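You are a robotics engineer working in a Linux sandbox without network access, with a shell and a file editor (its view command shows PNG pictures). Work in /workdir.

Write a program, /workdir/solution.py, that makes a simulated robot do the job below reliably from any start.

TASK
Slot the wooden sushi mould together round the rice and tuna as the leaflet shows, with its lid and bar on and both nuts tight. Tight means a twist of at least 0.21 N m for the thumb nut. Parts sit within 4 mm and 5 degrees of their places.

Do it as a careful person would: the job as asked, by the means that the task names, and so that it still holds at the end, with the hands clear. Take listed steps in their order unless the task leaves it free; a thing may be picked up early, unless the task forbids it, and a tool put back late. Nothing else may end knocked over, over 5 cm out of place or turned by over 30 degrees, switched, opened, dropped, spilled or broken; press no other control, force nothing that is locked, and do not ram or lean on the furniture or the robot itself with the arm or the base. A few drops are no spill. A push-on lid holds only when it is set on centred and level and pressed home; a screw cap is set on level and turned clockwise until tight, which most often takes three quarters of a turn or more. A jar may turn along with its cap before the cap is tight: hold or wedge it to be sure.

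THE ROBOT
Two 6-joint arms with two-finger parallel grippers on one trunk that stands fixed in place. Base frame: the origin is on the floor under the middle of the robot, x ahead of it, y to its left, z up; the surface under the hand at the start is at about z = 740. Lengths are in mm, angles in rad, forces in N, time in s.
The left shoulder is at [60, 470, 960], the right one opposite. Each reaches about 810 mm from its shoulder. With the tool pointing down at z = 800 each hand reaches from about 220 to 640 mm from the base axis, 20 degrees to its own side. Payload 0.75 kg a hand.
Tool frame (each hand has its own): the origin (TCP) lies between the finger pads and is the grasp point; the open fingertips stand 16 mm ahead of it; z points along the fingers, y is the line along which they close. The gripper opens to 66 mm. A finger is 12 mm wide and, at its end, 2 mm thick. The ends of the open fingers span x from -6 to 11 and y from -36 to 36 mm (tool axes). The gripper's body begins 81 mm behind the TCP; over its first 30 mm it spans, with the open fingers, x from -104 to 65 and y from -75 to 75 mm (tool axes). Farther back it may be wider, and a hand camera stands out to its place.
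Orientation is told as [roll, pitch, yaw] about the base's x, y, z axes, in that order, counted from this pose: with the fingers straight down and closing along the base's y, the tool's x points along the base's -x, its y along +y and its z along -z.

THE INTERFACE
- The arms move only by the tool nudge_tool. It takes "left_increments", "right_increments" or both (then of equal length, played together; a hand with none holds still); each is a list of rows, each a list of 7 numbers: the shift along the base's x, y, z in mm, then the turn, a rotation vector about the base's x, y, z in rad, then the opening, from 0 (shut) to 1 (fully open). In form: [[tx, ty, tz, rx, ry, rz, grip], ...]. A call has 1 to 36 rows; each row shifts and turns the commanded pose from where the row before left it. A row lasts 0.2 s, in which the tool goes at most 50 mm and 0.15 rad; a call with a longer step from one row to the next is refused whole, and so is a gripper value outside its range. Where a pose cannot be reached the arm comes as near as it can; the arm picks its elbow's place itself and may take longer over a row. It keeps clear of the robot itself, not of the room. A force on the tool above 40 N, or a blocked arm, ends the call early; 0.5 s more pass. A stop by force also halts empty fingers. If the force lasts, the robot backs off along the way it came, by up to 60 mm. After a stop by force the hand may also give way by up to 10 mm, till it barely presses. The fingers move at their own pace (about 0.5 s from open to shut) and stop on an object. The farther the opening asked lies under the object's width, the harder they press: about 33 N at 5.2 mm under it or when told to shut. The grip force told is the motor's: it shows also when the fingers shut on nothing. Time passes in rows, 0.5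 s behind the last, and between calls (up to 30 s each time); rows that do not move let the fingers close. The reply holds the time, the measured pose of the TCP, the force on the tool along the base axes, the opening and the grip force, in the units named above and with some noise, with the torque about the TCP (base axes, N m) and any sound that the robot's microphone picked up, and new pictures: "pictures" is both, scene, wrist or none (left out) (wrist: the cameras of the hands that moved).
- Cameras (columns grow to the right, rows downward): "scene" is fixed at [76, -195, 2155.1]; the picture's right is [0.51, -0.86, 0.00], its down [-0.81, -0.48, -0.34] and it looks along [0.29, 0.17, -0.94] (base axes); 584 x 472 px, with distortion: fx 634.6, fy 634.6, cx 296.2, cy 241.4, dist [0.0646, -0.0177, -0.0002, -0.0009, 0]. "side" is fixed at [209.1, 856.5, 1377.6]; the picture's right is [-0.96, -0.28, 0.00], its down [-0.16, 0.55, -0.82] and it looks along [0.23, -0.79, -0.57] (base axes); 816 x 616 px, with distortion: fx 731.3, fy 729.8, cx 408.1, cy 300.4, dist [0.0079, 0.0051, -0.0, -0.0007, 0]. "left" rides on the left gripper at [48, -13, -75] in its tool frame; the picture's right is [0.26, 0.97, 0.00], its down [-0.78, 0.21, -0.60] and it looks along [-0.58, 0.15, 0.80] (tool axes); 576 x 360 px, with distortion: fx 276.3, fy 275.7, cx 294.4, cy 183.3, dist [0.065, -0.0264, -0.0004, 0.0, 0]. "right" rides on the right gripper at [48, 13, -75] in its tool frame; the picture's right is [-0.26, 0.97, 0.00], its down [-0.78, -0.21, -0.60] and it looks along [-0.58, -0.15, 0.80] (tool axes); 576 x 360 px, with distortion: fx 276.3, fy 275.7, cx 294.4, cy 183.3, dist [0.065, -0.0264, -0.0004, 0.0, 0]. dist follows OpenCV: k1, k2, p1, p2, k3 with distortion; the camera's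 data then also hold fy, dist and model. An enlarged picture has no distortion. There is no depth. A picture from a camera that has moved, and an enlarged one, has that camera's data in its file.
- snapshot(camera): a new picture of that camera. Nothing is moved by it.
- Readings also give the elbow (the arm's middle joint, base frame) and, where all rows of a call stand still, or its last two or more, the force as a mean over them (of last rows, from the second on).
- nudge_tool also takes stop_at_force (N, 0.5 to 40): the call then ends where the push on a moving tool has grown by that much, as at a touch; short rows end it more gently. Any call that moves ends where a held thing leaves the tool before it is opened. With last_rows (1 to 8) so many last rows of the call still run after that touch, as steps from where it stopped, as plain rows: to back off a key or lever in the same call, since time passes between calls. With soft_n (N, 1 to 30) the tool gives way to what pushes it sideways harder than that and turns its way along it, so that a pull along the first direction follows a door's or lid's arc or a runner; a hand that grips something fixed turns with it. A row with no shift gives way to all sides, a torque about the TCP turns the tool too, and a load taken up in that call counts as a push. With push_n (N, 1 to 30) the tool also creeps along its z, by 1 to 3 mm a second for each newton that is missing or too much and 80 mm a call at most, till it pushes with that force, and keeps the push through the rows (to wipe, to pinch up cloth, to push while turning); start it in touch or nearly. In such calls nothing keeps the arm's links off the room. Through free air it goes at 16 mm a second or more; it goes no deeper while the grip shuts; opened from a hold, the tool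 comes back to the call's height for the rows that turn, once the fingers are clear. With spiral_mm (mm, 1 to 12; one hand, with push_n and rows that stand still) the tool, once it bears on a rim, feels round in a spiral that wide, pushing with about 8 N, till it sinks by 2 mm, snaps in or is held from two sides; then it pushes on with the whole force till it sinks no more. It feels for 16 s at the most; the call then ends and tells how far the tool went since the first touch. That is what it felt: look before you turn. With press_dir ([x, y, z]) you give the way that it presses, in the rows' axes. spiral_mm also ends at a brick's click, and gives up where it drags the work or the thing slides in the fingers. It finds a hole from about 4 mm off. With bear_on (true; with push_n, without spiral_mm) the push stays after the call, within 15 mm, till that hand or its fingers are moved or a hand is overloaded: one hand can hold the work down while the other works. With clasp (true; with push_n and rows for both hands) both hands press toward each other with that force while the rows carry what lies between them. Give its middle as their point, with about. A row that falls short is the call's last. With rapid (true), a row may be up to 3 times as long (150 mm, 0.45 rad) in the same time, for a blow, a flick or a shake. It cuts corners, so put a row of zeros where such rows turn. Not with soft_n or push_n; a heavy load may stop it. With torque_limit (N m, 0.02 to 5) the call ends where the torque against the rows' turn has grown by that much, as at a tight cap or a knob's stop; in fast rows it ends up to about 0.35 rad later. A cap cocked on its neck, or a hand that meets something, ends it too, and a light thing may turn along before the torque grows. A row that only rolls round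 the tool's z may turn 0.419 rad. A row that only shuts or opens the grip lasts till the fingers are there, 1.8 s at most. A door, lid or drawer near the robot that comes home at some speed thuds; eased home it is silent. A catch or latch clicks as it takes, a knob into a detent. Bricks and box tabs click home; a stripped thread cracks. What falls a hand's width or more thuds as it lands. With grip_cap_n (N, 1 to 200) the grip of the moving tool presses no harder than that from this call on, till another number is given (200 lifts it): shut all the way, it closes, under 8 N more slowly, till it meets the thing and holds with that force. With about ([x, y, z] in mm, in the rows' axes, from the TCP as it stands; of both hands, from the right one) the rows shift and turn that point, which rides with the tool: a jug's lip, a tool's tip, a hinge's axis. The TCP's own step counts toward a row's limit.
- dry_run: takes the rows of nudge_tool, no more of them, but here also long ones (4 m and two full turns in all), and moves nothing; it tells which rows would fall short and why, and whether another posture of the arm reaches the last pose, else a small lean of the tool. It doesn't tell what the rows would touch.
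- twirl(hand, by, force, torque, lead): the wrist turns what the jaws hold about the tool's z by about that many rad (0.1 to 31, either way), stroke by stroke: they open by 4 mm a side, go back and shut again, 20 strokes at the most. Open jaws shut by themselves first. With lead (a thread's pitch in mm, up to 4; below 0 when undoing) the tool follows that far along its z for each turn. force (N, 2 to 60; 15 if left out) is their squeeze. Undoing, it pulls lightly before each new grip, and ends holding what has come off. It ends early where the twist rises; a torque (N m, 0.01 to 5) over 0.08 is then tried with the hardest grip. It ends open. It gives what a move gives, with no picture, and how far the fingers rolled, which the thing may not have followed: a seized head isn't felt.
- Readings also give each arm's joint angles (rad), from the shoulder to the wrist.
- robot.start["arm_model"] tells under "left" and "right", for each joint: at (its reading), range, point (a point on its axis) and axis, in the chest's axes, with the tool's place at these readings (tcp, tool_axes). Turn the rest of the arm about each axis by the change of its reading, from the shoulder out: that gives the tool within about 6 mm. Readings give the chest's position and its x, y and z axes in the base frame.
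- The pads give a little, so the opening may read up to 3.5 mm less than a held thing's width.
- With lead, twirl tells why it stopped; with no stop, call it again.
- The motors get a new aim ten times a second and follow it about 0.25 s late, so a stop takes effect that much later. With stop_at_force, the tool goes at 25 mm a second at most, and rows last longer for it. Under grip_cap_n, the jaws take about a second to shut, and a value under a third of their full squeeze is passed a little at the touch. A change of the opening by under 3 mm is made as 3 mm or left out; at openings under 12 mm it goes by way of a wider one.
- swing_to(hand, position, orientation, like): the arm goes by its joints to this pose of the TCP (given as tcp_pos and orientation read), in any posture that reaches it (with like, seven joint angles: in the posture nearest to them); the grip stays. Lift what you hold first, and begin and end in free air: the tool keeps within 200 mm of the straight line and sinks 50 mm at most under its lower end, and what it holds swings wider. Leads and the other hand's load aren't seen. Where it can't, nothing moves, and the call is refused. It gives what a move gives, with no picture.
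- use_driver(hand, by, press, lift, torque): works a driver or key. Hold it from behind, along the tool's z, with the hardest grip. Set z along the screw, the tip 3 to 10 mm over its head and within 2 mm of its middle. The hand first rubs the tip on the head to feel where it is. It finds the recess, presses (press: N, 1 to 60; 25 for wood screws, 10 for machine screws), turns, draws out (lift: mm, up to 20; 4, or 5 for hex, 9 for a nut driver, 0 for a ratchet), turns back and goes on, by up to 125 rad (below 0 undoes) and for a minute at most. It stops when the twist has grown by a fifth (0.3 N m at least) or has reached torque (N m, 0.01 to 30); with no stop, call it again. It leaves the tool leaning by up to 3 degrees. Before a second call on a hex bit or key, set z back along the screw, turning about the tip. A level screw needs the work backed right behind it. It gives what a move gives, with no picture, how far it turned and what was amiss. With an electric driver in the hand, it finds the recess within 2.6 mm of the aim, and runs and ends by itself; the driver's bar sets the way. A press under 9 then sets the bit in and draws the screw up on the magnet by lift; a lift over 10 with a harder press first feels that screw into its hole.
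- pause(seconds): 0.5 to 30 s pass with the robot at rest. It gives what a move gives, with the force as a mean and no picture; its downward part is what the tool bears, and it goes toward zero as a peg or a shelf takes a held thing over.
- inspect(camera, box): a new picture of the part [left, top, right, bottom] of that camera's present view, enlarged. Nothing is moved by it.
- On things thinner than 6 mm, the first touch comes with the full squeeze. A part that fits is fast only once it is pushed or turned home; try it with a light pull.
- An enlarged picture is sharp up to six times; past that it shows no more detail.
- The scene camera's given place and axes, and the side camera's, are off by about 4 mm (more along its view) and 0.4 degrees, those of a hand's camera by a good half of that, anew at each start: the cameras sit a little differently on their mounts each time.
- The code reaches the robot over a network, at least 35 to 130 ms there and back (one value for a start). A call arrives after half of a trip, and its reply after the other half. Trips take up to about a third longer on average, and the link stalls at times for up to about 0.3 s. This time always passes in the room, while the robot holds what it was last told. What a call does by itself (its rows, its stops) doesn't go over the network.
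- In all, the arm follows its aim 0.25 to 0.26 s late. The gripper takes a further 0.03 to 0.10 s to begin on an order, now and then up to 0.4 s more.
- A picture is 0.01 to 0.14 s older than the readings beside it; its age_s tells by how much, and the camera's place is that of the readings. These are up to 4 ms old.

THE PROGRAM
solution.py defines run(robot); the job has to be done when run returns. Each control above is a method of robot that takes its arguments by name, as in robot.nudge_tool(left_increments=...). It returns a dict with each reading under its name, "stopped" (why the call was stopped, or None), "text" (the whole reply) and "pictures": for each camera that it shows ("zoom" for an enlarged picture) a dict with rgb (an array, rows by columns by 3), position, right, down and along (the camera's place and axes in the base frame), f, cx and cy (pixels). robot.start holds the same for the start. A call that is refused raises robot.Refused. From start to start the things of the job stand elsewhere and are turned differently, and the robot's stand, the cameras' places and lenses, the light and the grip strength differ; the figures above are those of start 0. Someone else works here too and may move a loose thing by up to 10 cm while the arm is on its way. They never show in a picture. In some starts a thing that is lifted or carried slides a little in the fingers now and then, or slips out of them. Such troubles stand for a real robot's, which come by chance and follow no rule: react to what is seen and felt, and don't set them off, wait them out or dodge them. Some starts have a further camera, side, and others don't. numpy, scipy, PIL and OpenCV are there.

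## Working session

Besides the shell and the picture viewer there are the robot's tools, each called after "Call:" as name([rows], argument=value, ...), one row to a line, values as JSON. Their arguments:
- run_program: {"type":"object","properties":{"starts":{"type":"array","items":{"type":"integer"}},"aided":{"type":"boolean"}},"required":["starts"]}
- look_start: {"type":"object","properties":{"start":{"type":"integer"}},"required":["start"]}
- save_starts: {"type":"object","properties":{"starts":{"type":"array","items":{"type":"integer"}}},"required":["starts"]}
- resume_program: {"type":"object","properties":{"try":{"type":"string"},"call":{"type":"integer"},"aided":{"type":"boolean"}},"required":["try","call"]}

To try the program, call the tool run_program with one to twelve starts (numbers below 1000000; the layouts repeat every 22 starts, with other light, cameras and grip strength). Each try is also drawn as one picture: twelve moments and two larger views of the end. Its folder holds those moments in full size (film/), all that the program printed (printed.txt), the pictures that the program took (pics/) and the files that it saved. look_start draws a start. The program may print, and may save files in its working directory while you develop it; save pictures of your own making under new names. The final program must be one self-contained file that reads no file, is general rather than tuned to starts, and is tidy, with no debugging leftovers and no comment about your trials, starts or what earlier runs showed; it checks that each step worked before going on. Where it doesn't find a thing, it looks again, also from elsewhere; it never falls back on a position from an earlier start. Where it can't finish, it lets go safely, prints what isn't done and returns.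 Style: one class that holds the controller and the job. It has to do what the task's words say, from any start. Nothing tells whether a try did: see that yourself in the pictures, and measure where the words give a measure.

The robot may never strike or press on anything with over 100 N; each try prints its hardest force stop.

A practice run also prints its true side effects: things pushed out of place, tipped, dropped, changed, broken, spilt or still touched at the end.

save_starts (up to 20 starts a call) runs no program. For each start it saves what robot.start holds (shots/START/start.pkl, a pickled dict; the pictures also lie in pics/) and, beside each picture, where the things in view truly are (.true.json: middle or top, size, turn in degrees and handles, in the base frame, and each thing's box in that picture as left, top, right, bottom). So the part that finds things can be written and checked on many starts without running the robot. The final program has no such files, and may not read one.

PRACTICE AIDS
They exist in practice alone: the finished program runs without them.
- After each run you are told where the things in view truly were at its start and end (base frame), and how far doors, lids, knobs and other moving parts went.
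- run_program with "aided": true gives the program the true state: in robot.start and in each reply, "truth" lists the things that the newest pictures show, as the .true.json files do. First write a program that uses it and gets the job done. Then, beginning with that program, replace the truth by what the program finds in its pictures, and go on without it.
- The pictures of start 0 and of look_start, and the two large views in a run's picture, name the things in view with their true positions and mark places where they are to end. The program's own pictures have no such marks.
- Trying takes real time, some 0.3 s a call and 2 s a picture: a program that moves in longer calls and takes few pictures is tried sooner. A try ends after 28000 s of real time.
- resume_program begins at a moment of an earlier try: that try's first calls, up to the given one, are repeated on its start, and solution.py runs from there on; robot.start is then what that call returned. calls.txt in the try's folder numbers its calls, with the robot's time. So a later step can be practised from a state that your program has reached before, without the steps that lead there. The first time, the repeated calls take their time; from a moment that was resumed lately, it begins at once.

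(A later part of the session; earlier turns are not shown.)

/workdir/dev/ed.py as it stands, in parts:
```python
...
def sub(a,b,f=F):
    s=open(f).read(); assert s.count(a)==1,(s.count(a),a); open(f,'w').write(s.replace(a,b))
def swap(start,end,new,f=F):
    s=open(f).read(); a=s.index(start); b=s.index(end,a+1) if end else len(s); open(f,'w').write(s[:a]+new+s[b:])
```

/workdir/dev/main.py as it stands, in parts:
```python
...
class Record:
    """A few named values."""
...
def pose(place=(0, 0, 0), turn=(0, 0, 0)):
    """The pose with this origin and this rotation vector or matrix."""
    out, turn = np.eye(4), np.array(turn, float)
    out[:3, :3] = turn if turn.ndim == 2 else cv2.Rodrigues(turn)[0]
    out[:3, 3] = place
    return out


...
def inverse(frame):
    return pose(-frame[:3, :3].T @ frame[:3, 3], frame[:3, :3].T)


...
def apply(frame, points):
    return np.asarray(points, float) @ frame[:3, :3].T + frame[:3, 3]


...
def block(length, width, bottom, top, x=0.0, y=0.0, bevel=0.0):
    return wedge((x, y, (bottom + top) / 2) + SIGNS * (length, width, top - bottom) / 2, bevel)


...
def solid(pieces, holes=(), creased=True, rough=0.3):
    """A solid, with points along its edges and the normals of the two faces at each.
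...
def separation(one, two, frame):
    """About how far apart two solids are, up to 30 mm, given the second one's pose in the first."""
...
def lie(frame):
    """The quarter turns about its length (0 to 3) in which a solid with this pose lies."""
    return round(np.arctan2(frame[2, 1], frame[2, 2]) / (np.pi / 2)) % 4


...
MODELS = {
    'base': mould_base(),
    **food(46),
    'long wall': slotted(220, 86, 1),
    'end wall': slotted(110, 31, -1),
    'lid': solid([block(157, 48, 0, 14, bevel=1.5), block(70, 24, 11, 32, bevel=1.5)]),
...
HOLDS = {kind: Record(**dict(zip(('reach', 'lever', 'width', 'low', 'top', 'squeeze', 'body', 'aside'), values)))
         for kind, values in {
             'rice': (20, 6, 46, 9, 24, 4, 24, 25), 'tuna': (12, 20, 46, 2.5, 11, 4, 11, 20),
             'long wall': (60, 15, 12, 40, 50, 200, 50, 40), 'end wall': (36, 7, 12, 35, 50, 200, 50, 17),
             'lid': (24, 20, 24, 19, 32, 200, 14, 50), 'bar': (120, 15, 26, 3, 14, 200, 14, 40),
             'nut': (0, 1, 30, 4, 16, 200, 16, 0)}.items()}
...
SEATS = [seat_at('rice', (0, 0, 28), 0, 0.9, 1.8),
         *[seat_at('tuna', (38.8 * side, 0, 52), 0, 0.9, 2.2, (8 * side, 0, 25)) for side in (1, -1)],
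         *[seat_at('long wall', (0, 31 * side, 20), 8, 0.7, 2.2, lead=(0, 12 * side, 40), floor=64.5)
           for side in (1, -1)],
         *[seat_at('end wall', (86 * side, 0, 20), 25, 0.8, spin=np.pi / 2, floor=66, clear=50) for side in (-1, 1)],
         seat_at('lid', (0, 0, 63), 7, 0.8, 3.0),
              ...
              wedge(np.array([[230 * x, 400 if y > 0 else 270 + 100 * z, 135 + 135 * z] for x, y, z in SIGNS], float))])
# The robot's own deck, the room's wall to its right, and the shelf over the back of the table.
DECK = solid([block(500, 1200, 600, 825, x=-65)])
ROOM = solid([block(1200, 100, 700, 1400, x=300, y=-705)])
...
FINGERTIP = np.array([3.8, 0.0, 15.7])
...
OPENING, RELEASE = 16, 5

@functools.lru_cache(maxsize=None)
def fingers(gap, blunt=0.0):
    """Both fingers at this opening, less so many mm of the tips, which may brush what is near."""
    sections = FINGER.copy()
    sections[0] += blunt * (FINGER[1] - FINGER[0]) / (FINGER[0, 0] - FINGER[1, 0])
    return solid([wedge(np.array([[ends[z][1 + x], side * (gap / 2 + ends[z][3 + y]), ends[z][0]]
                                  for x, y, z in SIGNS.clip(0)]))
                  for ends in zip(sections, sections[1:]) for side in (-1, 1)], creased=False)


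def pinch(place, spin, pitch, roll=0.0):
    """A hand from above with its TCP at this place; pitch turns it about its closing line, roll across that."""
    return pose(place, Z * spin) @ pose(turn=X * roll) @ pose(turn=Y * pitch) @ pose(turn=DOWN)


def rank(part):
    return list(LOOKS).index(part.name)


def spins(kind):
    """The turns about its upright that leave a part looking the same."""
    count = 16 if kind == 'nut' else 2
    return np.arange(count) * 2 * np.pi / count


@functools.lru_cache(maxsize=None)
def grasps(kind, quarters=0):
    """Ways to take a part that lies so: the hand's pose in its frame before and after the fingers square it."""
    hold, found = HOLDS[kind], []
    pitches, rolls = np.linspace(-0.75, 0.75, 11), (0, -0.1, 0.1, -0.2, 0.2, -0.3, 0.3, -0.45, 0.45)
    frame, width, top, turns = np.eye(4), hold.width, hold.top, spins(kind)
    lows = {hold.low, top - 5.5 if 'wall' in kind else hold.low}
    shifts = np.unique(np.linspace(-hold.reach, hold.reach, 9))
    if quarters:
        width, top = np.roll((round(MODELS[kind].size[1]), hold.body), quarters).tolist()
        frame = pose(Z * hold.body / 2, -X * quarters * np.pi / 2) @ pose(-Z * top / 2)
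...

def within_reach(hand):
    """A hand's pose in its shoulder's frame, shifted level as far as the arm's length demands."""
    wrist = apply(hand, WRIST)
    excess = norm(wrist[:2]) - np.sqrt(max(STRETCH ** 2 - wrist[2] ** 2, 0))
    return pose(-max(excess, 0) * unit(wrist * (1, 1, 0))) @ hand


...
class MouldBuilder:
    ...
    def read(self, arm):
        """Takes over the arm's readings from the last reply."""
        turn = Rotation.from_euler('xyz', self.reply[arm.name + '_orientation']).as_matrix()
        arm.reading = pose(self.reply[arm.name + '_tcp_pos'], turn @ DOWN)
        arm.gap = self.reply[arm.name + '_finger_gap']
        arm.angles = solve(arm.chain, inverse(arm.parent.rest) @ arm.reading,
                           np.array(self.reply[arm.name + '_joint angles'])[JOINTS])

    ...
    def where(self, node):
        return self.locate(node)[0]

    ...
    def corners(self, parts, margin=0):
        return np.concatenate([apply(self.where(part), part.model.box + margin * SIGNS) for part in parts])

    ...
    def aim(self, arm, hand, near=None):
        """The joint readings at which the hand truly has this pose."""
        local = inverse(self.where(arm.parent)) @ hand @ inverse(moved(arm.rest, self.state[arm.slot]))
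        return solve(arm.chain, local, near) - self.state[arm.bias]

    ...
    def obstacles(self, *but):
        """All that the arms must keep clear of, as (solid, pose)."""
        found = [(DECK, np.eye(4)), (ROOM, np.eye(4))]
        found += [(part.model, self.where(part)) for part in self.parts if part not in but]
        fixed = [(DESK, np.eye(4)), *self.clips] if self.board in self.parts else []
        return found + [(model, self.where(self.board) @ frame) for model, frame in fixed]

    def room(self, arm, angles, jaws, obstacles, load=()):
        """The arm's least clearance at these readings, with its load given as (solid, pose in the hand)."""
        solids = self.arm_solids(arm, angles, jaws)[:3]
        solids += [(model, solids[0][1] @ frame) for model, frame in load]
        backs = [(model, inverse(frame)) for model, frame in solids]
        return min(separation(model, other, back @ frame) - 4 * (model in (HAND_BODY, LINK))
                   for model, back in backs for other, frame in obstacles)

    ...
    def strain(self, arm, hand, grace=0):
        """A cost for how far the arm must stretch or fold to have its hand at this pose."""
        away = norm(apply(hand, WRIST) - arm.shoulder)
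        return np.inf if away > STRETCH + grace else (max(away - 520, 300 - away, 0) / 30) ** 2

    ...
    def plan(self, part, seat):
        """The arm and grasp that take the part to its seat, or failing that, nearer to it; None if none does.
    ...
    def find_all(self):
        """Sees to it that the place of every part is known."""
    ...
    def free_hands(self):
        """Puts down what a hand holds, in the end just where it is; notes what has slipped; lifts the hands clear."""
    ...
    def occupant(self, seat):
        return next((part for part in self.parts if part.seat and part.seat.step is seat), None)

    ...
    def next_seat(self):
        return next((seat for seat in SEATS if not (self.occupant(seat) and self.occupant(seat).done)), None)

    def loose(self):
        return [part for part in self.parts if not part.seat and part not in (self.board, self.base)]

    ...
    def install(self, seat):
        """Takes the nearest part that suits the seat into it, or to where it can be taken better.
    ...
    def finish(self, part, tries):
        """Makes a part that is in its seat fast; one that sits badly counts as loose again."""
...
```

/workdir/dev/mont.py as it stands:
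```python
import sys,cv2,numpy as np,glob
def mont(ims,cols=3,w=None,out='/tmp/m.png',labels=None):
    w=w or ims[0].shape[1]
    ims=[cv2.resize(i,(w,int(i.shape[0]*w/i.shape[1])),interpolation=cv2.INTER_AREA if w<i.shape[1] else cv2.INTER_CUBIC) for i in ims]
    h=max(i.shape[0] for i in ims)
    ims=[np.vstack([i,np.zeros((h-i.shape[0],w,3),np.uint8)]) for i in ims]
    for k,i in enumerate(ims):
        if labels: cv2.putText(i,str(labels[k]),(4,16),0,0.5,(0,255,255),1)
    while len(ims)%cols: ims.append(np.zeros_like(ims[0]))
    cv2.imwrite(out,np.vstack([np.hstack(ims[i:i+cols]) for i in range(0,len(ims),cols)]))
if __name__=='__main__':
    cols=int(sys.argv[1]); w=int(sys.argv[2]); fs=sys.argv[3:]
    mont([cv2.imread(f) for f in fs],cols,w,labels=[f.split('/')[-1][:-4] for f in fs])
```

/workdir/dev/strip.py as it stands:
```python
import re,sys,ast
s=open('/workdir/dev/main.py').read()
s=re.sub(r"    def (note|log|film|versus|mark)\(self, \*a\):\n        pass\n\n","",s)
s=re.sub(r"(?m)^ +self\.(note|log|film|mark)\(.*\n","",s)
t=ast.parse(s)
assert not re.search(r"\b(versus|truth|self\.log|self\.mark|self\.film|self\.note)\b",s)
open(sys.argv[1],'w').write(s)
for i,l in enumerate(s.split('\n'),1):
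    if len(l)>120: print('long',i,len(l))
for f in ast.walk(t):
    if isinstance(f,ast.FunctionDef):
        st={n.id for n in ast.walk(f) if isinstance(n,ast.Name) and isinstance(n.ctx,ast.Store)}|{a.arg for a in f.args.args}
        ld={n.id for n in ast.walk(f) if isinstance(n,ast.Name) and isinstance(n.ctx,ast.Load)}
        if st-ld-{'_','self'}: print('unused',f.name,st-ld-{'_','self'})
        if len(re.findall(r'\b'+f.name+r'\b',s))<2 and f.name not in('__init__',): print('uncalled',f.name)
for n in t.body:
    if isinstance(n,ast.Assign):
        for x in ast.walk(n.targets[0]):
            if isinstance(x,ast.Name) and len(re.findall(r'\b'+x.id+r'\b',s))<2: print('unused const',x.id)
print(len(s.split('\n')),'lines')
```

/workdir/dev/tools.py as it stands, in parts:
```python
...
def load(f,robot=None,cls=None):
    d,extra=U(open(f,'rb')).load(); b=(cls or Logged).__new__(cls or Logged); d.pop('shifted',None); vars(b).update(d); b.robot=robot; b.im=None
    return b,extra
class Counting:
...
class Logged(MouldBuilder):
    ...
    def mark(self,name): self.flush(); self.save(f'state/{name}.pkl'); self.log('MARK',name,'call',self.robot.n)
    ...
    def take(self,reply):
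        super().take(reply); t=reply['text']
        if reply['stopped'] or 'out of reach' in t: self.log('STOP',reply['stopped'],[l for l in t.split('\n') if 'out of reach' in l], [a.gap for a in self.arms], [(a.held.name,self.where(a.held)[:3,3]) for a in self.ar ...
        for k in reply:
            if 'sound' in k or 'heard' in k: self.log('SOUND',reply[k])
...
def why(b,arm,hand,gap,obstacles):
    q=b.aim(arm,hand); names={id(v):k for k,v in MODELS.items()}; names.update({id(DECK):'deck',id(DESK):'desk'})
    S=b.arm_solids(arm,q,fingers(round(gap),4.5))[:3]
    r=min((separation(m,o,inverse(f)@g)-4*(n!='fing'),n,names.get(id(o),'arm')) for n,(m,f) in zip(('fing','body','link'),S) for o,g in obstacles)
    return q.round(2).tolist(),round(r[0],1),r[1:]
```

```bash
cd /workdir; grep -E "tuna|down|lower" runs/053_start241/log.txt | grep -vE " pic |clues|FOUND" | cut -c1-150 | head -50; cat dev/ed.py
```

```text
[238]   lower 0 [ 0.3 -0.4  0.8] [0.3 0.5 1. ] [-0.4, 1.3, 4.7]
[238]   down [ 0.2 -0.4  1. ] [0.3 0.4 1.5] bottom 0
[245] PLAN tuna left cost 0.1 direct [ 1.4  0.  19. ] pitch -0.15 roll 0 lie 0 gap 62
[288]   lower 0 [-1.3 -2.   1.3] [1.3 2.1 1.6] [-1.8, 3.6, 2.1]
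[288]   down [-1.2 -1.7  1.4] [1.3 1.8 1.7] bottom 0
[294]   RELEASED tuna True [ 1.2  1.6  0.8  0.7 -0.9  1. ]
[294]   sits tuna [1.6 2.3 1.7]
[294] FINISH tuna False [1.6 2.3 1.7]
[294] PLAN tuna left cost 0.1 direct [ 1.4  0.  19. ] pitch -0.15 roll 0 lie 0 gap 62
[340]   lower 0 [-2.7 -1.3  1.8] [2.8 1.4 2.5] [-1.9, 2.6, 1.7]
[340]   down [-3.  -1.3  2.3] [3.1 1.3 3. ] bottom 0
[345]   RELEASED tuna True [ 3.3  1.3  0.8  0.7 -1.   0.9]
[345]   sits tuna [3.7 1.9 1.7]
[345] FINISH tuna False [3.7 1.9 1.7]
[345] PLAN tuna left cost 0.1 direct [ 1.4  0.  19. ] pitch -0.15 roll 0 lie 0 gap 62
[380]   lower 0 [-2.7  0.3  2.8] [2.7 0.4 3.2] [-1.6, 4.3, 1.9]
[380]   down [-2.8  0.4  2.9] [2.8 0.5 3.3] bottom 0
[387]   lower 0 [-2.  -0.   2.4] [2.2 0.4 2.6] [-4.3, 8.0, 3.7]
[387]   down [-2.  -0.2  2.2] [2.2 0.5 2.4] bottom 0
[393]   RELEASED tuna True [ 2.4  0.4  0.8  0.6 -0.7  0.7]
[393]   sits tuna [2.6 0.8 1.5]
[393] FINISH tuna True [2.6 0.8 1.5]
[393] PLAN tuna left cost 0.8 direct [-3.4  0.  19.4] pitch -0.45 roll 0 lie 0 gap 62
[427]   lower 0 [-0.1 -0.6  0.4] [0.1 0.6 0.8] [0.5, -2.3, 3.4]
[427]   down [ 0.3 -0.5  0.4] [0.4 0.5 0.7] bottom 0
[433]   RELEASED tuna True [-0.4  0.4  0.3  0.6 -0.6 -0.1]
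[433]   sits tuna [0.6 0.5 0.9]
[433] FINISH tuna True [0.6 0.5 0.9]
[537] RECHECK tuna [True, True, True] [2.5 0.7 1.1]
[537]   sits tuna [2.5 0.7 1.1]
[537] RECHECK tuna [True, True, True] [0.6 0.6 0.8]
[537]   sits tuna [0.6 0.6 0.8]
[537] PLAN tuna right cost 6.0 aside [ 3.8  0.  18.2] pitch 0.0 roll 0 lie 0 gap 62
[582]   SHIFTED right tuna [ 0.8  0.  -3.7 -0.   0.2 -0.3]
[586]   SHIFTED left tuna [-1.   0.1 -0.6  0.5 -1.8 -0.2]
[588]   lower 4 [-0.   0.1 -0. ] [0.1 0.2 0.3] [0.8, 1.7, 2.8]
[589]   lower 0 [ 0.7 -0.3  1.6] [0.7 0.4 1.8] [-0.5, 1.0, 6.4]
[589]   down [ 0.1 -0.4  1.9] [0.2 0.5 2.1] bottom 0
[594]   RELEASED tuna True [ 1.7 -1.   1.1  0.5 -0.2  0.7]
[594] PLAN tuna left cost 6.1 aside [-3.8  0.  18.2] pitch 0.0 roll 0 lie 0 gap 62
[633]   SHIFTED left tuna [-2.8 -0.2 -0.1 -0.1 -0.3 -0.9]
[651]   lower 4 [0.2 1.1 1. ] [0.3 1.2 1.2] [-0.5, -0.2, 1.7]
[652]   lower 0 [0.2 0.5 0.5] [0.2 0.6 0.5] [-0.2, 1.1, 6.7]
[652]   down [0.2 0.5 0.8] [0.3 0.6 1.7] bottom 0
[658]   RELEASED tuna True [ 0.3  0.3  0.9  0.  -1.4  0.1]
[711]   lower 0 [0. 0. 1.] [0.1 0.2 1.1] [-1.0, -1.5, 3.0]
[711]   down [ 0.1 -0.1  0.8] [0.1 0.3 0.8] bottom 0
[716] PLAN tuna left cost 0.1 direct [-6.1  0.  17.8] pitch 0.15 roll 0 lie 0 gap 62
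[772]   lower 0 [-1.7 -0.6  1.9] [1.8 0.7 2.2] [-0.8, 2.9, 2.4]
[772]   down [-1.8 -0.6  1.8] [1.9 0.6 2.2] bottom 0
F='/workdir/dev/main.py'
def sub(a,b,f=F):
    s=open(f).read(); assert s.count(a)==1,(s.count(a),a); open(f,'w').write(s.replace(a,b))
def swap(start,end,new,f=F):
    s=open(f).read(); a=s.index(start); b=s.index(end,a+1) if end else len(s); open(f,'w').write(s[:a]+new+s[b:])
```

```bash
cd /workdir; for r in 046 052 053; do for d in runs/${r}_start*; do [ -f $d/log.txt ] && echo "$(basename $d) tuna plans $(grep -c 'PLAN tuna' $d/log.txt) rice $(grep -c 'PLAN rice' $d/log.txt) lid $(grep -c 'PLAN lid' $d/log.txt) setbacks $(grep -c SETBACK $d/log.txt) end $(tail -1 $d/log.txt | cut -c1-30)"; done; done; grep -h -A3 "SHOVE" runs/04[0-9]_*/log.txt runs/05*/log.txt | grep SHOVE | cut -c1-150 | head -40
```

```text
046_start216 tuna plans 0 rice 0 lid 1 setbacks 0 end [2034] MARK end call 463
052_start228 tuna plans 3 rice 1 lid 1 setbacks 3 end [1954] MARK end call 1020
052_start234 tuna plans 3 rice 1 lid 1 setbacks 2 end [2093] MARK end call 1060
052_start235 tuna plans 3 rice 2 lid 1 setbacks 2 end [1885] MARK end call 1007
052_start236 tuna plans 2 rice 1 lid 2 setbacks 1 end [1914] MARK end call 995
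052_start237 tuna plans 3 rice 1 lid 1 setbacks 2 end [2080] MARK end call 1052
052_start238 tuna plans 3 rice 1 lid 1 setbacks 0 end [1682] MARK end call 899
052_start239 tuna plans 3 rice 1 lid 1 setbacks 1 end [1792] MARK end call 996
052_start240 tuna plans 4 rice 2 lid 1 setbacks 1 end [1962] MARK end call 1062
053_start235 tuna plans 2 rice 1 lid 1 setbacks 1 end [1826] MARK end call 962
053_start239 tuna plans 3 rice 1 lid 1 setbacks 1 end [1790] MARK end call 992
053_start241 tuna plans 11 rice 2 lid 0 setbacks 9 end [2149] MARK end call 1101
053_start242 tuna plans 2 rice 2 lid 1 setbacks 1 end [1738] MARK end call 899
053_start243 tuna plans 2 rice 1 lid 1 setbacks 1 end [1875] MARK end call 986
053_start244 tuna plans 4 rice 1 lid 1 setbacks 2 end [2192] MARK end call 1160
[581] SHOVE tuna left [690.9 389.9 756.2] [ 0.3  0.  -1. ] [-34.7  -4.6   0. ] [1.5 0.1 5.3]
[1088] SHOVE lid left [699.5 472.4 784.8] [ 0.4 -0.1 -0.9] [-54.5   7.2   0. ] [ 5.6 -0.1 15. ]
[894] SHOVE lid left [701.8 478.  784.9] [ 0.4 -0.  -0.9] [-55.   0.   0.] [ 6.  -0.1 14.8]
[1030] SHOVE long wall left [223.    9.3 771.5] [ 0.  0. -1.] [ 9.1 33.8  0. ] [-24.8   2.8   0.1]
[1292] SHOVE long wall left [221.8  18.4 771.7] [ 0.  0. -1.] [ 9.1 33.8  0. ] [-24.8   2.8   0.1]
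[1409] SHOVE long wall right [ 222.7 -103.6  756.6] [ 0.  0. -1.] [ 0. 35.  0.] [-24.8   2.8  -0.1]
[1525] SHOVE long wall left [222.6 143.9 756.1] [ 0.  0. -1.] [ -0. -35.   0.] [-24.8   2.8   0. ]
[1641] SHOVE long wall left [222.6 143.9 756. ] [ 0.  0. -1.] [ -0. -35.   0.] [-24.8   2.8   0. ]
[1761] SHOVE long wall left [223.2  23.8 772. ] [ 0.  0. -1.] [ 4.6 34.7  0. ] [-24.8   2.8  -0.1]
[1889] SHOVE long wall left [223.7 148.4 756. ] [ 0.  0. -1.] [ -0. -35.   0.] [-24.8   2.9   0. ]
[2002] SHOVE long wall right [ 213.5 -100.   755.6] [-0.1  0.  -1. ] [ 4.6 34.7  0. ] [-24.8   2.9  -0. ]
[597] SHOVE tuna left [565.4 412.  766.8] [ 0.  0. -1.] [-32.3  13.4   0. ] [ 0.1 -0.1  5.5]
```

```bash
cd /workdir/dev; cp main.py main_v053.py; cat > e.py <<'EOF'
from ed import *
swap("@functools.lru_cache(maxsize=None)\ndef grasps(", "def within_reach(", '''@functools.lru_cache(maxsize=None)
def grasps(kind, quarters=0):
    """Ways to take a part that lies so: the hand's pose in its frame before and after the fingers square it."""
    hold, found = HOLDS[kind], []
    pitches, rolls = np.linspace(-0.75, 0.75, 11), (0, -0.1, 0.1, -0.2, 0.2, -0.3, 0.3, -0.45, 0.45)
    frame, width, top, turns = np.eye(4), hold.width, hold.top, spins(kind)
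    lows = {hold.low, top - 5.5 if 'wall' in kind else hold.low}
    shifts = np.unique(np.linspace(-hold.reach, hold.reach, 9))
    if quarters:
        width, top = np.roll((round(MODELS[kind].size[1]), hold.body), quarters).tolist()
        frame = pose(Z * hold.body / 2, -X * quarters * np.pi / 2) @ pose(-Z * top / 2)
        lows, shifts = {max(top - 16, 3), top - 6}, {0, -hold.aside, hold.aside, -hold.reach, hold.reach}
        turns = (0, np.pi) if quarters % 2 else turns
    elif kind == 'nut':
        pitches, rolls = np.linspace(-1.5, 1.5, 21), (0,)
    places = [(spin, shift, 0, width) for spin in turns for shift in shifts]
    # A wall that lies flat in a narrow place can still be taken by an end tooth, with a finger in the slot.
    for tooth in MODELS[kind].pieces[2:] if 'wall' in kind and quarters % 2 else ():
        x, y, _ = apply(inverse(frame), tooth.corners.mean(0))
        places += [(spin + np.pi / 2, x, 1.2 * y, np.ptp(tooth.corners[:, 0])) for spin in turns]
    for (spin, x, y, width), pitch, roll, low in itertools.product(places, pitches, rolls, lows):
        height, tips = low + 2.5 * abs(pitch) + abs(roll) * (width + OPENING) / 2, FINGERTIP
        if roll and (y or height + abs(roll) * width / 2 > top - 2):
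            continue
        if kind == 'nut' and not quarters:
            height, tips = 9.5, FINGERTIP * (min(abs(pitch) / 0.3, 1), 0, 1) - 5.5 * Z
        askew, square = (frame @ pinch((x, y, height), spin, pitch, each) @ pose(-tips) for each in (roll, 0))
        cost = 4 * pitch ** 2 + 15 * abs(roll) + abs(x) / hold.lever + 9 * (low > min(lows))
        found += [Record(askew=askew, square=square, pitch=pitch, roll=roll, width=width, quarters=quarters,
                         aside=abs(x) >= hold.aside, gap=width + opening, cost=cost + OPENING - opening)
                  for opening in ((OPENING,) if roll else (OPENING // 2,) if y else (OPENING, OPENING // 2))]
    return found


''')
sub("""# The robot's own deck, the room's wall to its right, and the shelf over the back of the table.
DECK = solid([block(500, 1200, 600, 825, x=-65)])""", """# The robot's own deck with the room that its arms keep over it, the wall to its right, and the shelf over the table.
DECK = solid([block(500, 1200, 600, 842, x=-65)])""")
EOF
python e.py; cat > /tmp/t1.py <<'EOF'
import sys; sys.path.insert(0,'/workdir/dev')
from tools import *
class Q(Logged):
    def log(self,*a): print(*a)
b,_=load('/workdir/runs/053_start241/state/seat3.pkl',None,Q)
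w=[p for p in b.loose() if p.name=='long wall'][0]
print(b.where(w), lie(b.where(w)), w.failures)
w.failures=0
t=time.time(); pl=b.plan(w,b.next_seat()); print(time.time()-t)
arm,g,over=pl
hand=b.where(w)@g.askew; print(hand.round(2))
print(why(b,arm,hand,g.gap,b.obstacles(w)), why(b,arm,hand,g.gap,b.obstacles()))
for k in ('long wall','end wall'):
  for q in (1,3):
    G=[g for g in grasps(k,q) if g.width<20]
    print(k,q,len(G),sorted({(round(g.pitch,2),round(min(separation(fingers(gap,4.5),MODELS[k],inverse(g.askew)) for gap in (g.gap,)),1)) for g in G if g.cost<18}))
EOF
python /tmp/t1.py
```

```text
[[  0.1  -0.   -1.  245.7]
 [  1.   -0.    0.1  11.9]
 [ -0.   -1.    0.  744.9]
 [  0.    0.    0.    1. ]] 3 1Traceback (most recent call last):
  File "/tmp/t1.py", line 9, in <module>
    t=time.time(); pl=b.plan(w,b.next_seat()); print(time.time()-t)
                      ~~~~~~^^^^^^^^^^^^^^^^^
  File "/workdir/dev/main.py", line 1433, in plan
    goals = [(4 * DETOUR, 'aside'), *[(2 * DETOUR, 'over')] * grasp.aside] if quarters else [
                                     ~~~~~~~~~~~~~~~~~~~~~~~^~~~~~~~~~~~~
TypeError: can't multiply sequence by non-int of type 'numpy.bool'
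```

```bash
cd /workdir/dev; cat > e.py <<'EOF'
from ed import *
sub("aside=abs(x) >= hold.aside,", "aside=bool(abs(x) >= hold.aside),")
EOF
python e.py; python /tmp/t1.py
```

```text
[[  0.1  -0.   -1.  245.7]
 [  1.   -0.    0.1  11.9]
 [ -0.   -1.    0.  744.9]
 [  0.    0.    0.    1. ]] 3 1
PLAN long wall left cost 27.1 over [101.3 -13.9  38.7] pitch -0.3 roll 0 lie 3 gap 25.400000000000006
11.015791654586792
[[  0.9  -0.1  -0.3 218.7]
 [ -0.1  -1.    0.  117. ]
 [ -0.3   0.   -0.9 758.5]
 [  0.    0.    0.    1. ]]
([1.01, 0.62, 1.77, 0.26, 1.01, -2.4], np.float64(3.6), ('body', 'deck')) ([1.01, 0.62, 1.77, 0.26, 1.01, -2.4], np.float64(2.5), ('fing', 'long wall'))
long wall 1 88 [(np.float64(-0.75), np.float64(-1.3)), (np.float64(-0.75), np.float64(-1.2)), (np.float64(-0.75), np.float64(1.6)), (np.float64(-0.6), np.float64(0.6)), (np.float64(-0.6), np.float64(1.7)), (np.float64(-0.45), np.float64(1.7)), (np.float64(-0.45), np.float64(1.9)), (np.float64(-0.45), np.float64(2.2)), (np.float64(-0.3), np.float64(2.0)), (np.float64(-0.3), np.float64(2.1)), (np.float64(-0.3), np.float64(2.3)), (np.float64(-0.15), np.float64(2.5)), (np.float64(-0.15), np.float64(2.6)), (np.float64(-0.15), np.float64(2.7)), (np.float64(0.0), np.float64(2.7)), (np.float64(0.15), np.float64(2.4)), (np.float64(0.15), np.float64(2.5)), (np.float64(0.15), np.float64(2.6)), (np.float64(0.3), np.float64(2.0)), (np.float64(0.3), np.float64(2.1)), (np.float64(0.3), np.float64(2.3)), (np.float64(0.45), np.float64(0.6)), (np.float64(0.45), np.float64(1.9)), (np.float64(0.6), np.float64(-1.2)), (np.float64(0.6), np.float64(-1.1)), (np.float64(0.6), np.float64(1.7)), (np.float64(0.75), np.float64(-2.0)), (np.float64(0.75), np.float64(1.6))]
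long wall 3 88 [(np.float64(-0.75), np.float64(-1.6)), (np.float64(-0.75), np.float64(1.6)), (np.float64(-0.6), np.float64(0.6)), (np.float64(-0.6), np.float64(1.7)), (np.float64(-0.45), np.float64(1.5)), (np.float64(-0.45), np.float64(1.9)), (np.float64(-0.45), np.float64(2.2)), (np.float64(-0.3), np.float64(2.1)), (np.float64(-0.3), np.float64(2.3)), (np.float64(-0.3), np.float64(2.7)), (np.float64(-0.15), np.float64(2.5)), (np.float64(-0.15), np.float64(2.6)), (np.float64(-0.15), np.float64(2.7)), (np.float64(0.0), np.float64(2.7)), (np.float64(0.15), np.float64(2.5)), (np.float64(0.15), np.float64(2.6)), (np.float64(0.15), np.float64(2.7)), (np.float64(0.3), np.float64(1.7)), (np.float64(0.3), np.float64(2.1)), (np.float64(0.3), np.float64(2.3)), (np.float64(0.45), np.float64(0.6)), (np.float64(0.45), np.float64(1.9)), (np.float64(0.6), np.float64(-1.6)), (np.float64(0.6), np.float64(1.7)), (np.float64(0.75), np.float64(-3.5)), (np.float64(0.75), np.float64(1.6))]
end wall 1 88 [(np.float64(-0.75), np.float64(-1.4)), (np.float64(-0.75), np.float64(-1.1)), (np.float64(-0.75), np.float64(1.6)), (np.float64(-0.6), np.float64(0.6)), (np.float64(-0.6), np.float64(1.7)), (np.float64(-0.45), np.float64(1.5)), (np.float64(-0.45), np.float64(1.7)), (np.float64(-0.45), np.float64(1.9)), (np.float64(-0.3), np.float64(2.0)), (np.float64(-0.3), np.float64(2.1)), (np.float64(-0.3), np.float64(2.7)), (np.float64(-0.15), np.float64(2.5)), (np.float64(-0.15), np.float64(2.7)), (np.float64(0.0), np.float64(2.7)), (np.float64(0.15), np.float64(2.4)), (np.float64(0.15), np.float64(2.5)), (np.float64(0.15), np.float64(2.7)), (np.float64(0.3), np.float64(1.7)), (np.float64(0.3), np.float64(2.0)), (np.float64(0.3), np.float64(2.1)), (np.float64(0.45), np.float64(0.6)), (np.float64(0.45), np.float64(1.9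)), (np.float64(0.6), np.float64(-1.2)), (np.float64(0.6), np.float64(-1.1)), (np.float64(0.6), np.float64(1.7)), (np.float64(0.75), np.float64(-2.0)), (np.float64(0.75), np.float64(1.6))]
end wall 3 88 [(np.float64(-0.75), np.float64(-1.4)), (np.float64(-0.75), np.float64(-1.1)), (np.float64(-0.75), np.float64(1.6)), (np.float64(-0.6), np.float64(0.6)), (np.float64(-0.6), np.float64(1.7)), (np.float64(-0.45), np.float64(1.5)), (np.float64(-0.45), np.float64(1.9)), (np.float64(-0.45), np.float64(2.2)), (np.float64(-0.3), np.float64(2.1)), (np.float64(-0.3), np.float64(2.3)), (np.float64(-0.3), np.float64(2.7)), (np.float64(-0.15), np.float64(2.5)), (np.float64(-0.15), np.float64(2.6)), (np.float64(-0.15), np.float64(2.7)), (np.float64(0.0), np.float64(2.7)), (np.float64(0.15), np.float64(2.5)), (np.float64(0.15), np.float64(2.6)), (np.float64(0.15), np.float64(2.7)), (np.float64(0.3), np.float64(1.7)), (np.float64(0.3), np.float64(2.1)), (np.float64(0.3), np.float64(2.3)), (np.float64(0.45), np.float64(0.6)), (np.float64(0.45), np.float64(1.9)), (np.float64(0.6), np.float64(-1.2)), (np.float64(0.6), np.float64(-1.1)), (np.float64(0.6), np.float64(1.7)), (np.float64(0.75), np.float64(-2.0)), (np.float64(0.75), np.float64(1.6))]
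```

```bash
cd /workdir; cat > solution.py <<'EOF'
import sys; sys.path.insert(0,'/workdir/dev')
from tools import *
def run(robot):
    b,_=load('/workdir/runs/053_start241/state/seat3.pkl',Counting(robot))
    b.take(robot.pause(seconds=0.5))
    try:
        for i in range(6):
            if b.occupant(SEATS[4]) and b.occupant(SEATS[4]).done: break
            seat=b.next_seat()
            try:
                if b.occupant(seat): b.finish(b.occupant(seat),0)
                else: b.install(seat)
            except Setback as e:
                b.log('SETBACK',e); b.mark('setback%d'%i); b.free_hands(); b.find_all()
    except Exception:
        b.log('CRASH',traceback.format_exc())
    b.mark('end')
EOF
echo ok
```

```text
ok
```

Call:
resume_program(try="053_start241", call=740, aided=true)

```text
start 241: the program ran to its end; ended at 1472 s after 77 calls; force stops 0; side effects: none; picture: runs/054_start241/film.png
truly, at the start (base frame, mm): mould base middle [442.0, 18.0, 815.0], turned 176.0 degrees; rice bar middle [368.0, 348.0, 757.0], turned 111.0 degrees; tuna slice middle [488.0, 270.0, 754.0], turned 67.0 degrees; tuna slice middle [598.0, 312.0, 754.0], turned -178.0 degrees; long wall middle [445.0, -219.0, 774.0], turned -90.0 degrees; long wall middle [500.0, -219.0, 774.0], turned -90.0 degrees; end wall middle [560.0, -174.0, 774.0], turned -90.0 degrees; end wall middle [615.0, -173.0, 774.0], turned -90.0 degrees; mould lid middle [646.0, 447.0, 765.0], turned -125.0 degrees; clamp bar middle [618.0, 62.0, 756.0], turned -90.0 degrees; thumb nut middle [702.0, -297.0, 757.0], turned 130.0 degrees; thumb nut middle [584.0, -274.0, 757.0], turned 142.0 degrees; black cutting board middle [558.0, 61.0, 748.0], turned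 -90.0 degrees
truly, at the end (base frame, mm): mould base middle [330.0, -27.0, 806.0], turned -89.0 degrees; rice bar middle [331.0, -27.0, 780.0], turned -89.0 degrees; tuna slice middle [330.0, 13.0, 797.0], turned -89.0 degrees; tuna slice middle [331.0, -65.0, 797.0], turned -89.0 degrees; long wall middle [361.0, -26.0, 785.0], turned -89.0 degrees; long wall middle [299.0, -27.0, 785.0], turned 91.0 degrees; end wall middle [559.0, -174.0, 774.0], turned -90.0 degrees; end wall middle [614.0, -174.0, 774.0], turned -90.0 degrees; mould lid middle [646.0, 447.0, 765.0], turned -125.0 degrees; clamp bar middle [618.0, 61.0, 756.0], turned -90.0 degrees; thumb nut middle [702.0, -297.0, 757.0], turned 130.0 degrees; thumb nut middle [584.0, -274.0, 757.0], turned 142.0 degrees; black cutting board middle [558.0, 61.0, 748.0], turned -90.0 degrees; sushi mould leaflet middle [833.0, 90.0, 873.0], turned -90.0 degrees
```

```bash
cd /workdir; grep -h "FINISH tuna\|FINISH rice\|FINISH lid" runs/05[23]*/log.txt | awk '{print $3,$4}' | sort | uniq -c; grep -H "FINISH \(tuna\|rice\|lid\) False" runs/05[23]*/log.txt | cut -c6-90; grep -h SETBACK runs/05[23]*/log.txt | cut -d' ' -f3- | sort | uniq -c | sort -rn
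cat > /tmp/t2.py <<'EOF'
import sys,glob; sys.path.insert(0,'/workdir/dev')
from tools import *
class Q(Logged):
    def log(self,*a): pass
out=[]
for f in sorted(glob.glob('/workdir/runs/0[45]*/state/ready.pkl')):
    try: b,_=load(f,None,Q)
    except Exception as e: continue
    B=b.where(b.base); out.append((B[0,3],f,b))
out.sort(key=lambda o:o[0])
print([round(o[0]) for o in out])
for x,f,b in out[:3]:
    print(f,round(x))
    B=b.where(b.base)
    for s in SEATS[:9]:
        g=min(grasps(s.kind),key=lambda g:g.cost); r=[]
        for arm in b.arms:
            for t in b.turns(s):
                h=B@t.goal@g.square
                if b.strain(arm,h)<np.inf: r.append(round(b.room(arm,b.aim(arm,h),fingers(round(g.width+OPENING)),[(DECK,np.eye(4))])))
        print('  ',s.kind,r)
EOF
python /tmp/t2.py
```

```text
     13 lid True
      2 rice False
     15 rice True
      7 tuna False
     31 tuna True
052_start235/log.txt:[244] FINISH rice False [0.3 2.  0.8]
052_start235/log.txt:[355] FINISH tuna False [2.2 0.6 1.5]
052_start238/log.txt:[281] FINISH tuna False [2.6 1.1 1.2]
052_start239/log.txt:[340] FINISH tuna False [2.8 1.  1. ]
052_start240/log.txt:[237] FINISH rice False [3.4 2.1 0.5]
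052_start240/log.txt:[344] FINISH tuna False [2.5 1.9 1.2]
053_start241/log.txt:[294] FINISH tuna False [1.6 2.3 1.7]
053_start241/log.txt:[345] FINISH tuna False [3.7 1.9 1.7]
053_start241/log.txt:[994] FINISH tuna False [3.  1.4 0.5]
      5 the tuna is not where it was
      5 the fingers do not get round the long wall
      3 the nut has slipped from the fingers
      3 the fingers do not get round the nut
      1 the tuna will not sit right
      1 the tuna has slipped from the fingers
      1 the rice is not where it was
      1 the nut is not where it was
      1 the long wall will not sit right
      1 the long wall has slipped from the fingers
      1 the lid is not where it was
      1 the fingers have missed the tuna
      1 the fingers do not get round the tuna
      1 the fingers do not get round the bar
      1 the end wall is not where it was
[262, 262, 264, 266, 269, 271, 271, 273, 273, 274, 276, 276, 276, 276, 276, 279, 279, 280, 280, 280, 280, 280, 285, 327, 329, 330, 333]
/workdir/runs/053_start242/state/ready.pkl 262
   rice [17, 17, 17, 17]
   tuna [18, 18, 18, 18]
   tuna [18, 18, 18, 18]
   long wall [8, 9, 8, 9]
   long wall [26, 26, 26, 26]
   end wall [26, 26]
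   end wall [26, 26, 26, 26]
   lid [26, 26, 26, 26]
   bar [26, 26, 26, 26]
/workdir/runs/045_start220/state/ready.pkl 262
   rice [16, 16, 16, 16]
   tuna [19, 19, 19, 19]
   tuna [17, 17, 17, 17]
   long wall [9, 9, 9, 9]
   long wall [26, 26, 26, 26]
   end wall [26, 26]
   end wall [26, 26, 26, 26]
   lid [26, 26, 26, 26]
   bar [26, 26, 26, 26]
/workdir/runs/053_start244/state/ready.pkl 264
   rice [17, 17, 17, 17]
   tuna [17, 18, 17, 18]
   tuna [20, 20, 20, 20]
   long wall [10, 9, 10, 9]
   long wall [26, 26, 26, 26]
   end wall [26, 26]
   end wall [26, 26, 26, 26]
   lid [26, 26, 26, 26]
   bar [26, 26, 26, 26]
```

```bash
cd /workdir/dev; cat > e.py <<'EOF'
from ed import *
sub("DECK = solid([block(500, 1200, 600, 842, x=-65)])","DECK = solid([block(500, 1200, 600, 825, x=-65), block(476, 1200, 820, 842, x=-65)])")
EOF
python e.py; python /tmp/t2.py | sed -n 2,8p; python /tmp/t1.py | sed -n 5,12p | cut -c1-200; python strip.py /workdir/solution.py; cp /workdir/solution.py clean_v055.py; cp main.py main_v055.py; cd ..; python -c "
import ast,solution; print(len(open('solution.py').read().splitlines()))"; grep -nE "self\.(log|note|film|mark|versus)|open\(|import " solution.py
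```

```text
/workdir/runs/053_start242/state/ready.pkl 262
   rice [18, 18, 18, 18]
   tuna [23, 22, 23, 22]
   tuna [22, 22, 22, 22]
   long wall [13, 13, 13, 13]
   long wall [26, 26, 26, 26]
   end wall [26, 26]
PLAN long wall left cost 27.1 over [101.3 -13.9  38.7] pitch -0.3 roll 0 lie 3 gap 25.400000000000006
10.630857467651367
[[  0.9  -0.1  -0.3 218.7]
 [ -0.1  -1.    0.  117. ]
 [ -0.3   0.   -0.9 758.5]
 [  0.    0.    0.    1. ]]
([1.01, 0.62, 1.77, 0.26, 1.01, -2.4], np.float64(3.8), ('body', 'long wall')) ([1.01, 0.62, 1.77, 0.26, 1.01, -2.4], np.float64(2.5), ('fing', 'long wall'))
long wall 1 88 [(np.float64(-0.75), np.float64(-1.3)), (np.float64(-0.75), np.float64(-1.2)), (np.float64(-0.75), np.float64(1.6)), (np.float64(-0.6), np.float64(0.6)), (np.float64(-0.6), np.float64(1
2255 lines
2254
2:import collections
3:import contextlib
4:import functools
5:import itertools
7:import cv2
8:import numpy as np
9:from scipy.linalg import block_diag
10:from scipy.optimize import linprog
11:from scipy.spatial.transform import Rotation
```

```bash
cd /workdir; grep -n linprog solution.py dev/*.py | head; python - <<'EOF'
import ast,re,collections
src=open('/workdir/solution.py').read(); t=ast.parse(src)
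words=collections.Counter(re.findall(r'[A-Za-z_]\w*',src))
for n in ast.walk(t):
    if isinstance(n,(ast.Import,ast.ImportFrom)):
        for a in n.names:
            nm=a.asname or a.name
            if words[nm]<2: print('unused import',nm)
    if isinstance(n,ast.FunctionDef):
        if words[n.name]<2: print('unused def',n.name)
        used={x.id for x in ast.walk(n) if isinstance(x,ast.Name) and isinstance(x.ctx,ast.Load)}
        for x in ast.walk(n):
            if isinstance(x,ast.Name) and isinstance(x.ctx,ast.Store) and x.id not in used and x.id!='_': print('unused local',n.name,x.id)
        for a in n.args.args:
            if a.arg not in used and a.arg!='self': print('unused arg',n.name,a.arg)
print(max(len(l) for l in src.splitlines()))
EOF
grep -n "#" solution.py | grep -v -- "-----" | cut -c1-170
```

```text
solution.py:10:from scipy.optimize import linprog
dev/clean_v042.py:10:from scipy.optimize import linprog
dev/clean_v046.py:10:from scipy.optimize import linprog
dev/clean_v055.py:10:from scipy.optimize import linprog
dev/main.py:10:from scipy.optimize import linprog
dev/main_041_backup.py:9:from scipy.optimize import linprog
dev/main_v042.py:10:from scipy.optimize import linprog
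dev/main_v045.py:10:from scipy.optimize import linprog
dev/main_v046.py:10:from scipy.optimize import linprog
dev/main_v053.py:10:from scipy.optimize import linprog
unused import linprog
120
464:# How a part looks from above, largest first: its colour against the table's, the height of its widest face,
465:# and the turns about its length (in quarters) in which it may lie.
472:# Where the fingers take an upright part: how far from its middle at most, and what counts as far; its width
473:# there, the lowest place for their tips and the top; and how hard they squeeze (N). A part that has fallen
474:# over is taken by its body, so far aside that the other hand can take it from there.
493:# The leaflet's steps, in their order.
502:# How far down a nut is screwed, the wrist's roll to each side in a stroke, and a roll that covers one of its knurls.
504:# The twists (N m) at which a nut has come down, counts as tight if it stands them thrice, and counts as tight at once.
505:# The last two lie above the 0.21 that is asked for, as the readings include the wrist's friction.
507:# What it costs to put a part down and take it anew, beside the costs of awkward grasps.
509:# The shares of a part's edges that pictures have to bear out for it to count as found, and for the search to end.
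511:# How many setbacks in one step end the job.
513:# How a part may shift unseen: lying on the table and when let go (in its own axes), and held (in the hand's).
515:# How a wall may stand in its slots, about a guess at its height.
517:# How the base may slide on the table while a part is worked into it.
519:# The table under the board, with the leaflet leaning behind it (in the board's frame).
522:# The robot's own deck with the room that its arms keep over it, the wall to its right, and the shelf over the table.
533:# How far each joint trails its command for friction and for weight, and the run it needs to slide evenly (rad).
535:# What the model of the arm's errors leaves unexplained.
538:# Sections through a finger: tool z, least and greatest x, inner and outer face beyond half the gap.
544:# The wrist in the tool's frame, how far from the shoulder it may go, and the elbow's least bend.
546:# How much wider than a part the fingers open to take it, and to let it go.
591:    # A wall that lies flat in a narrow place can still be taken by an end tooth, with a finger in the slot.
822:            # The base and what is on it stand or fall together.
1447:        # A part that leans on the board's edge is best pushed up on to it.
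1597:        # The fingers bring the part into their middle and square it.
1716:            # Fingertips below the floor would push the food aside as they open.
2011:            # Upside down, a nut drops over the thread and spins on the bar.
```

```bash
cd /workdir/dev; sed -i '/^from scipy.optimize import linprog$/d' main.py; python strip.py /workdir/solution.py; cp /workdir/solution.py clean_v055.py; cp main.py main_v055.py; cd ..; python -c "import solution; print('ok')"; head -12 solution.py; rm -rf __pycache__
```

```text
2254 lines
ok
"""Slots the wooden sushi mould together round the rice and tuna, and screws its nuts tight."""
import collections
import contextlib
import functools
import itertools

import cv2
import numpy as np
from scipy.linalg import block_diag
from scipy.spatial.transform import Rotation

X, Y, Z = np.eye(3)
```

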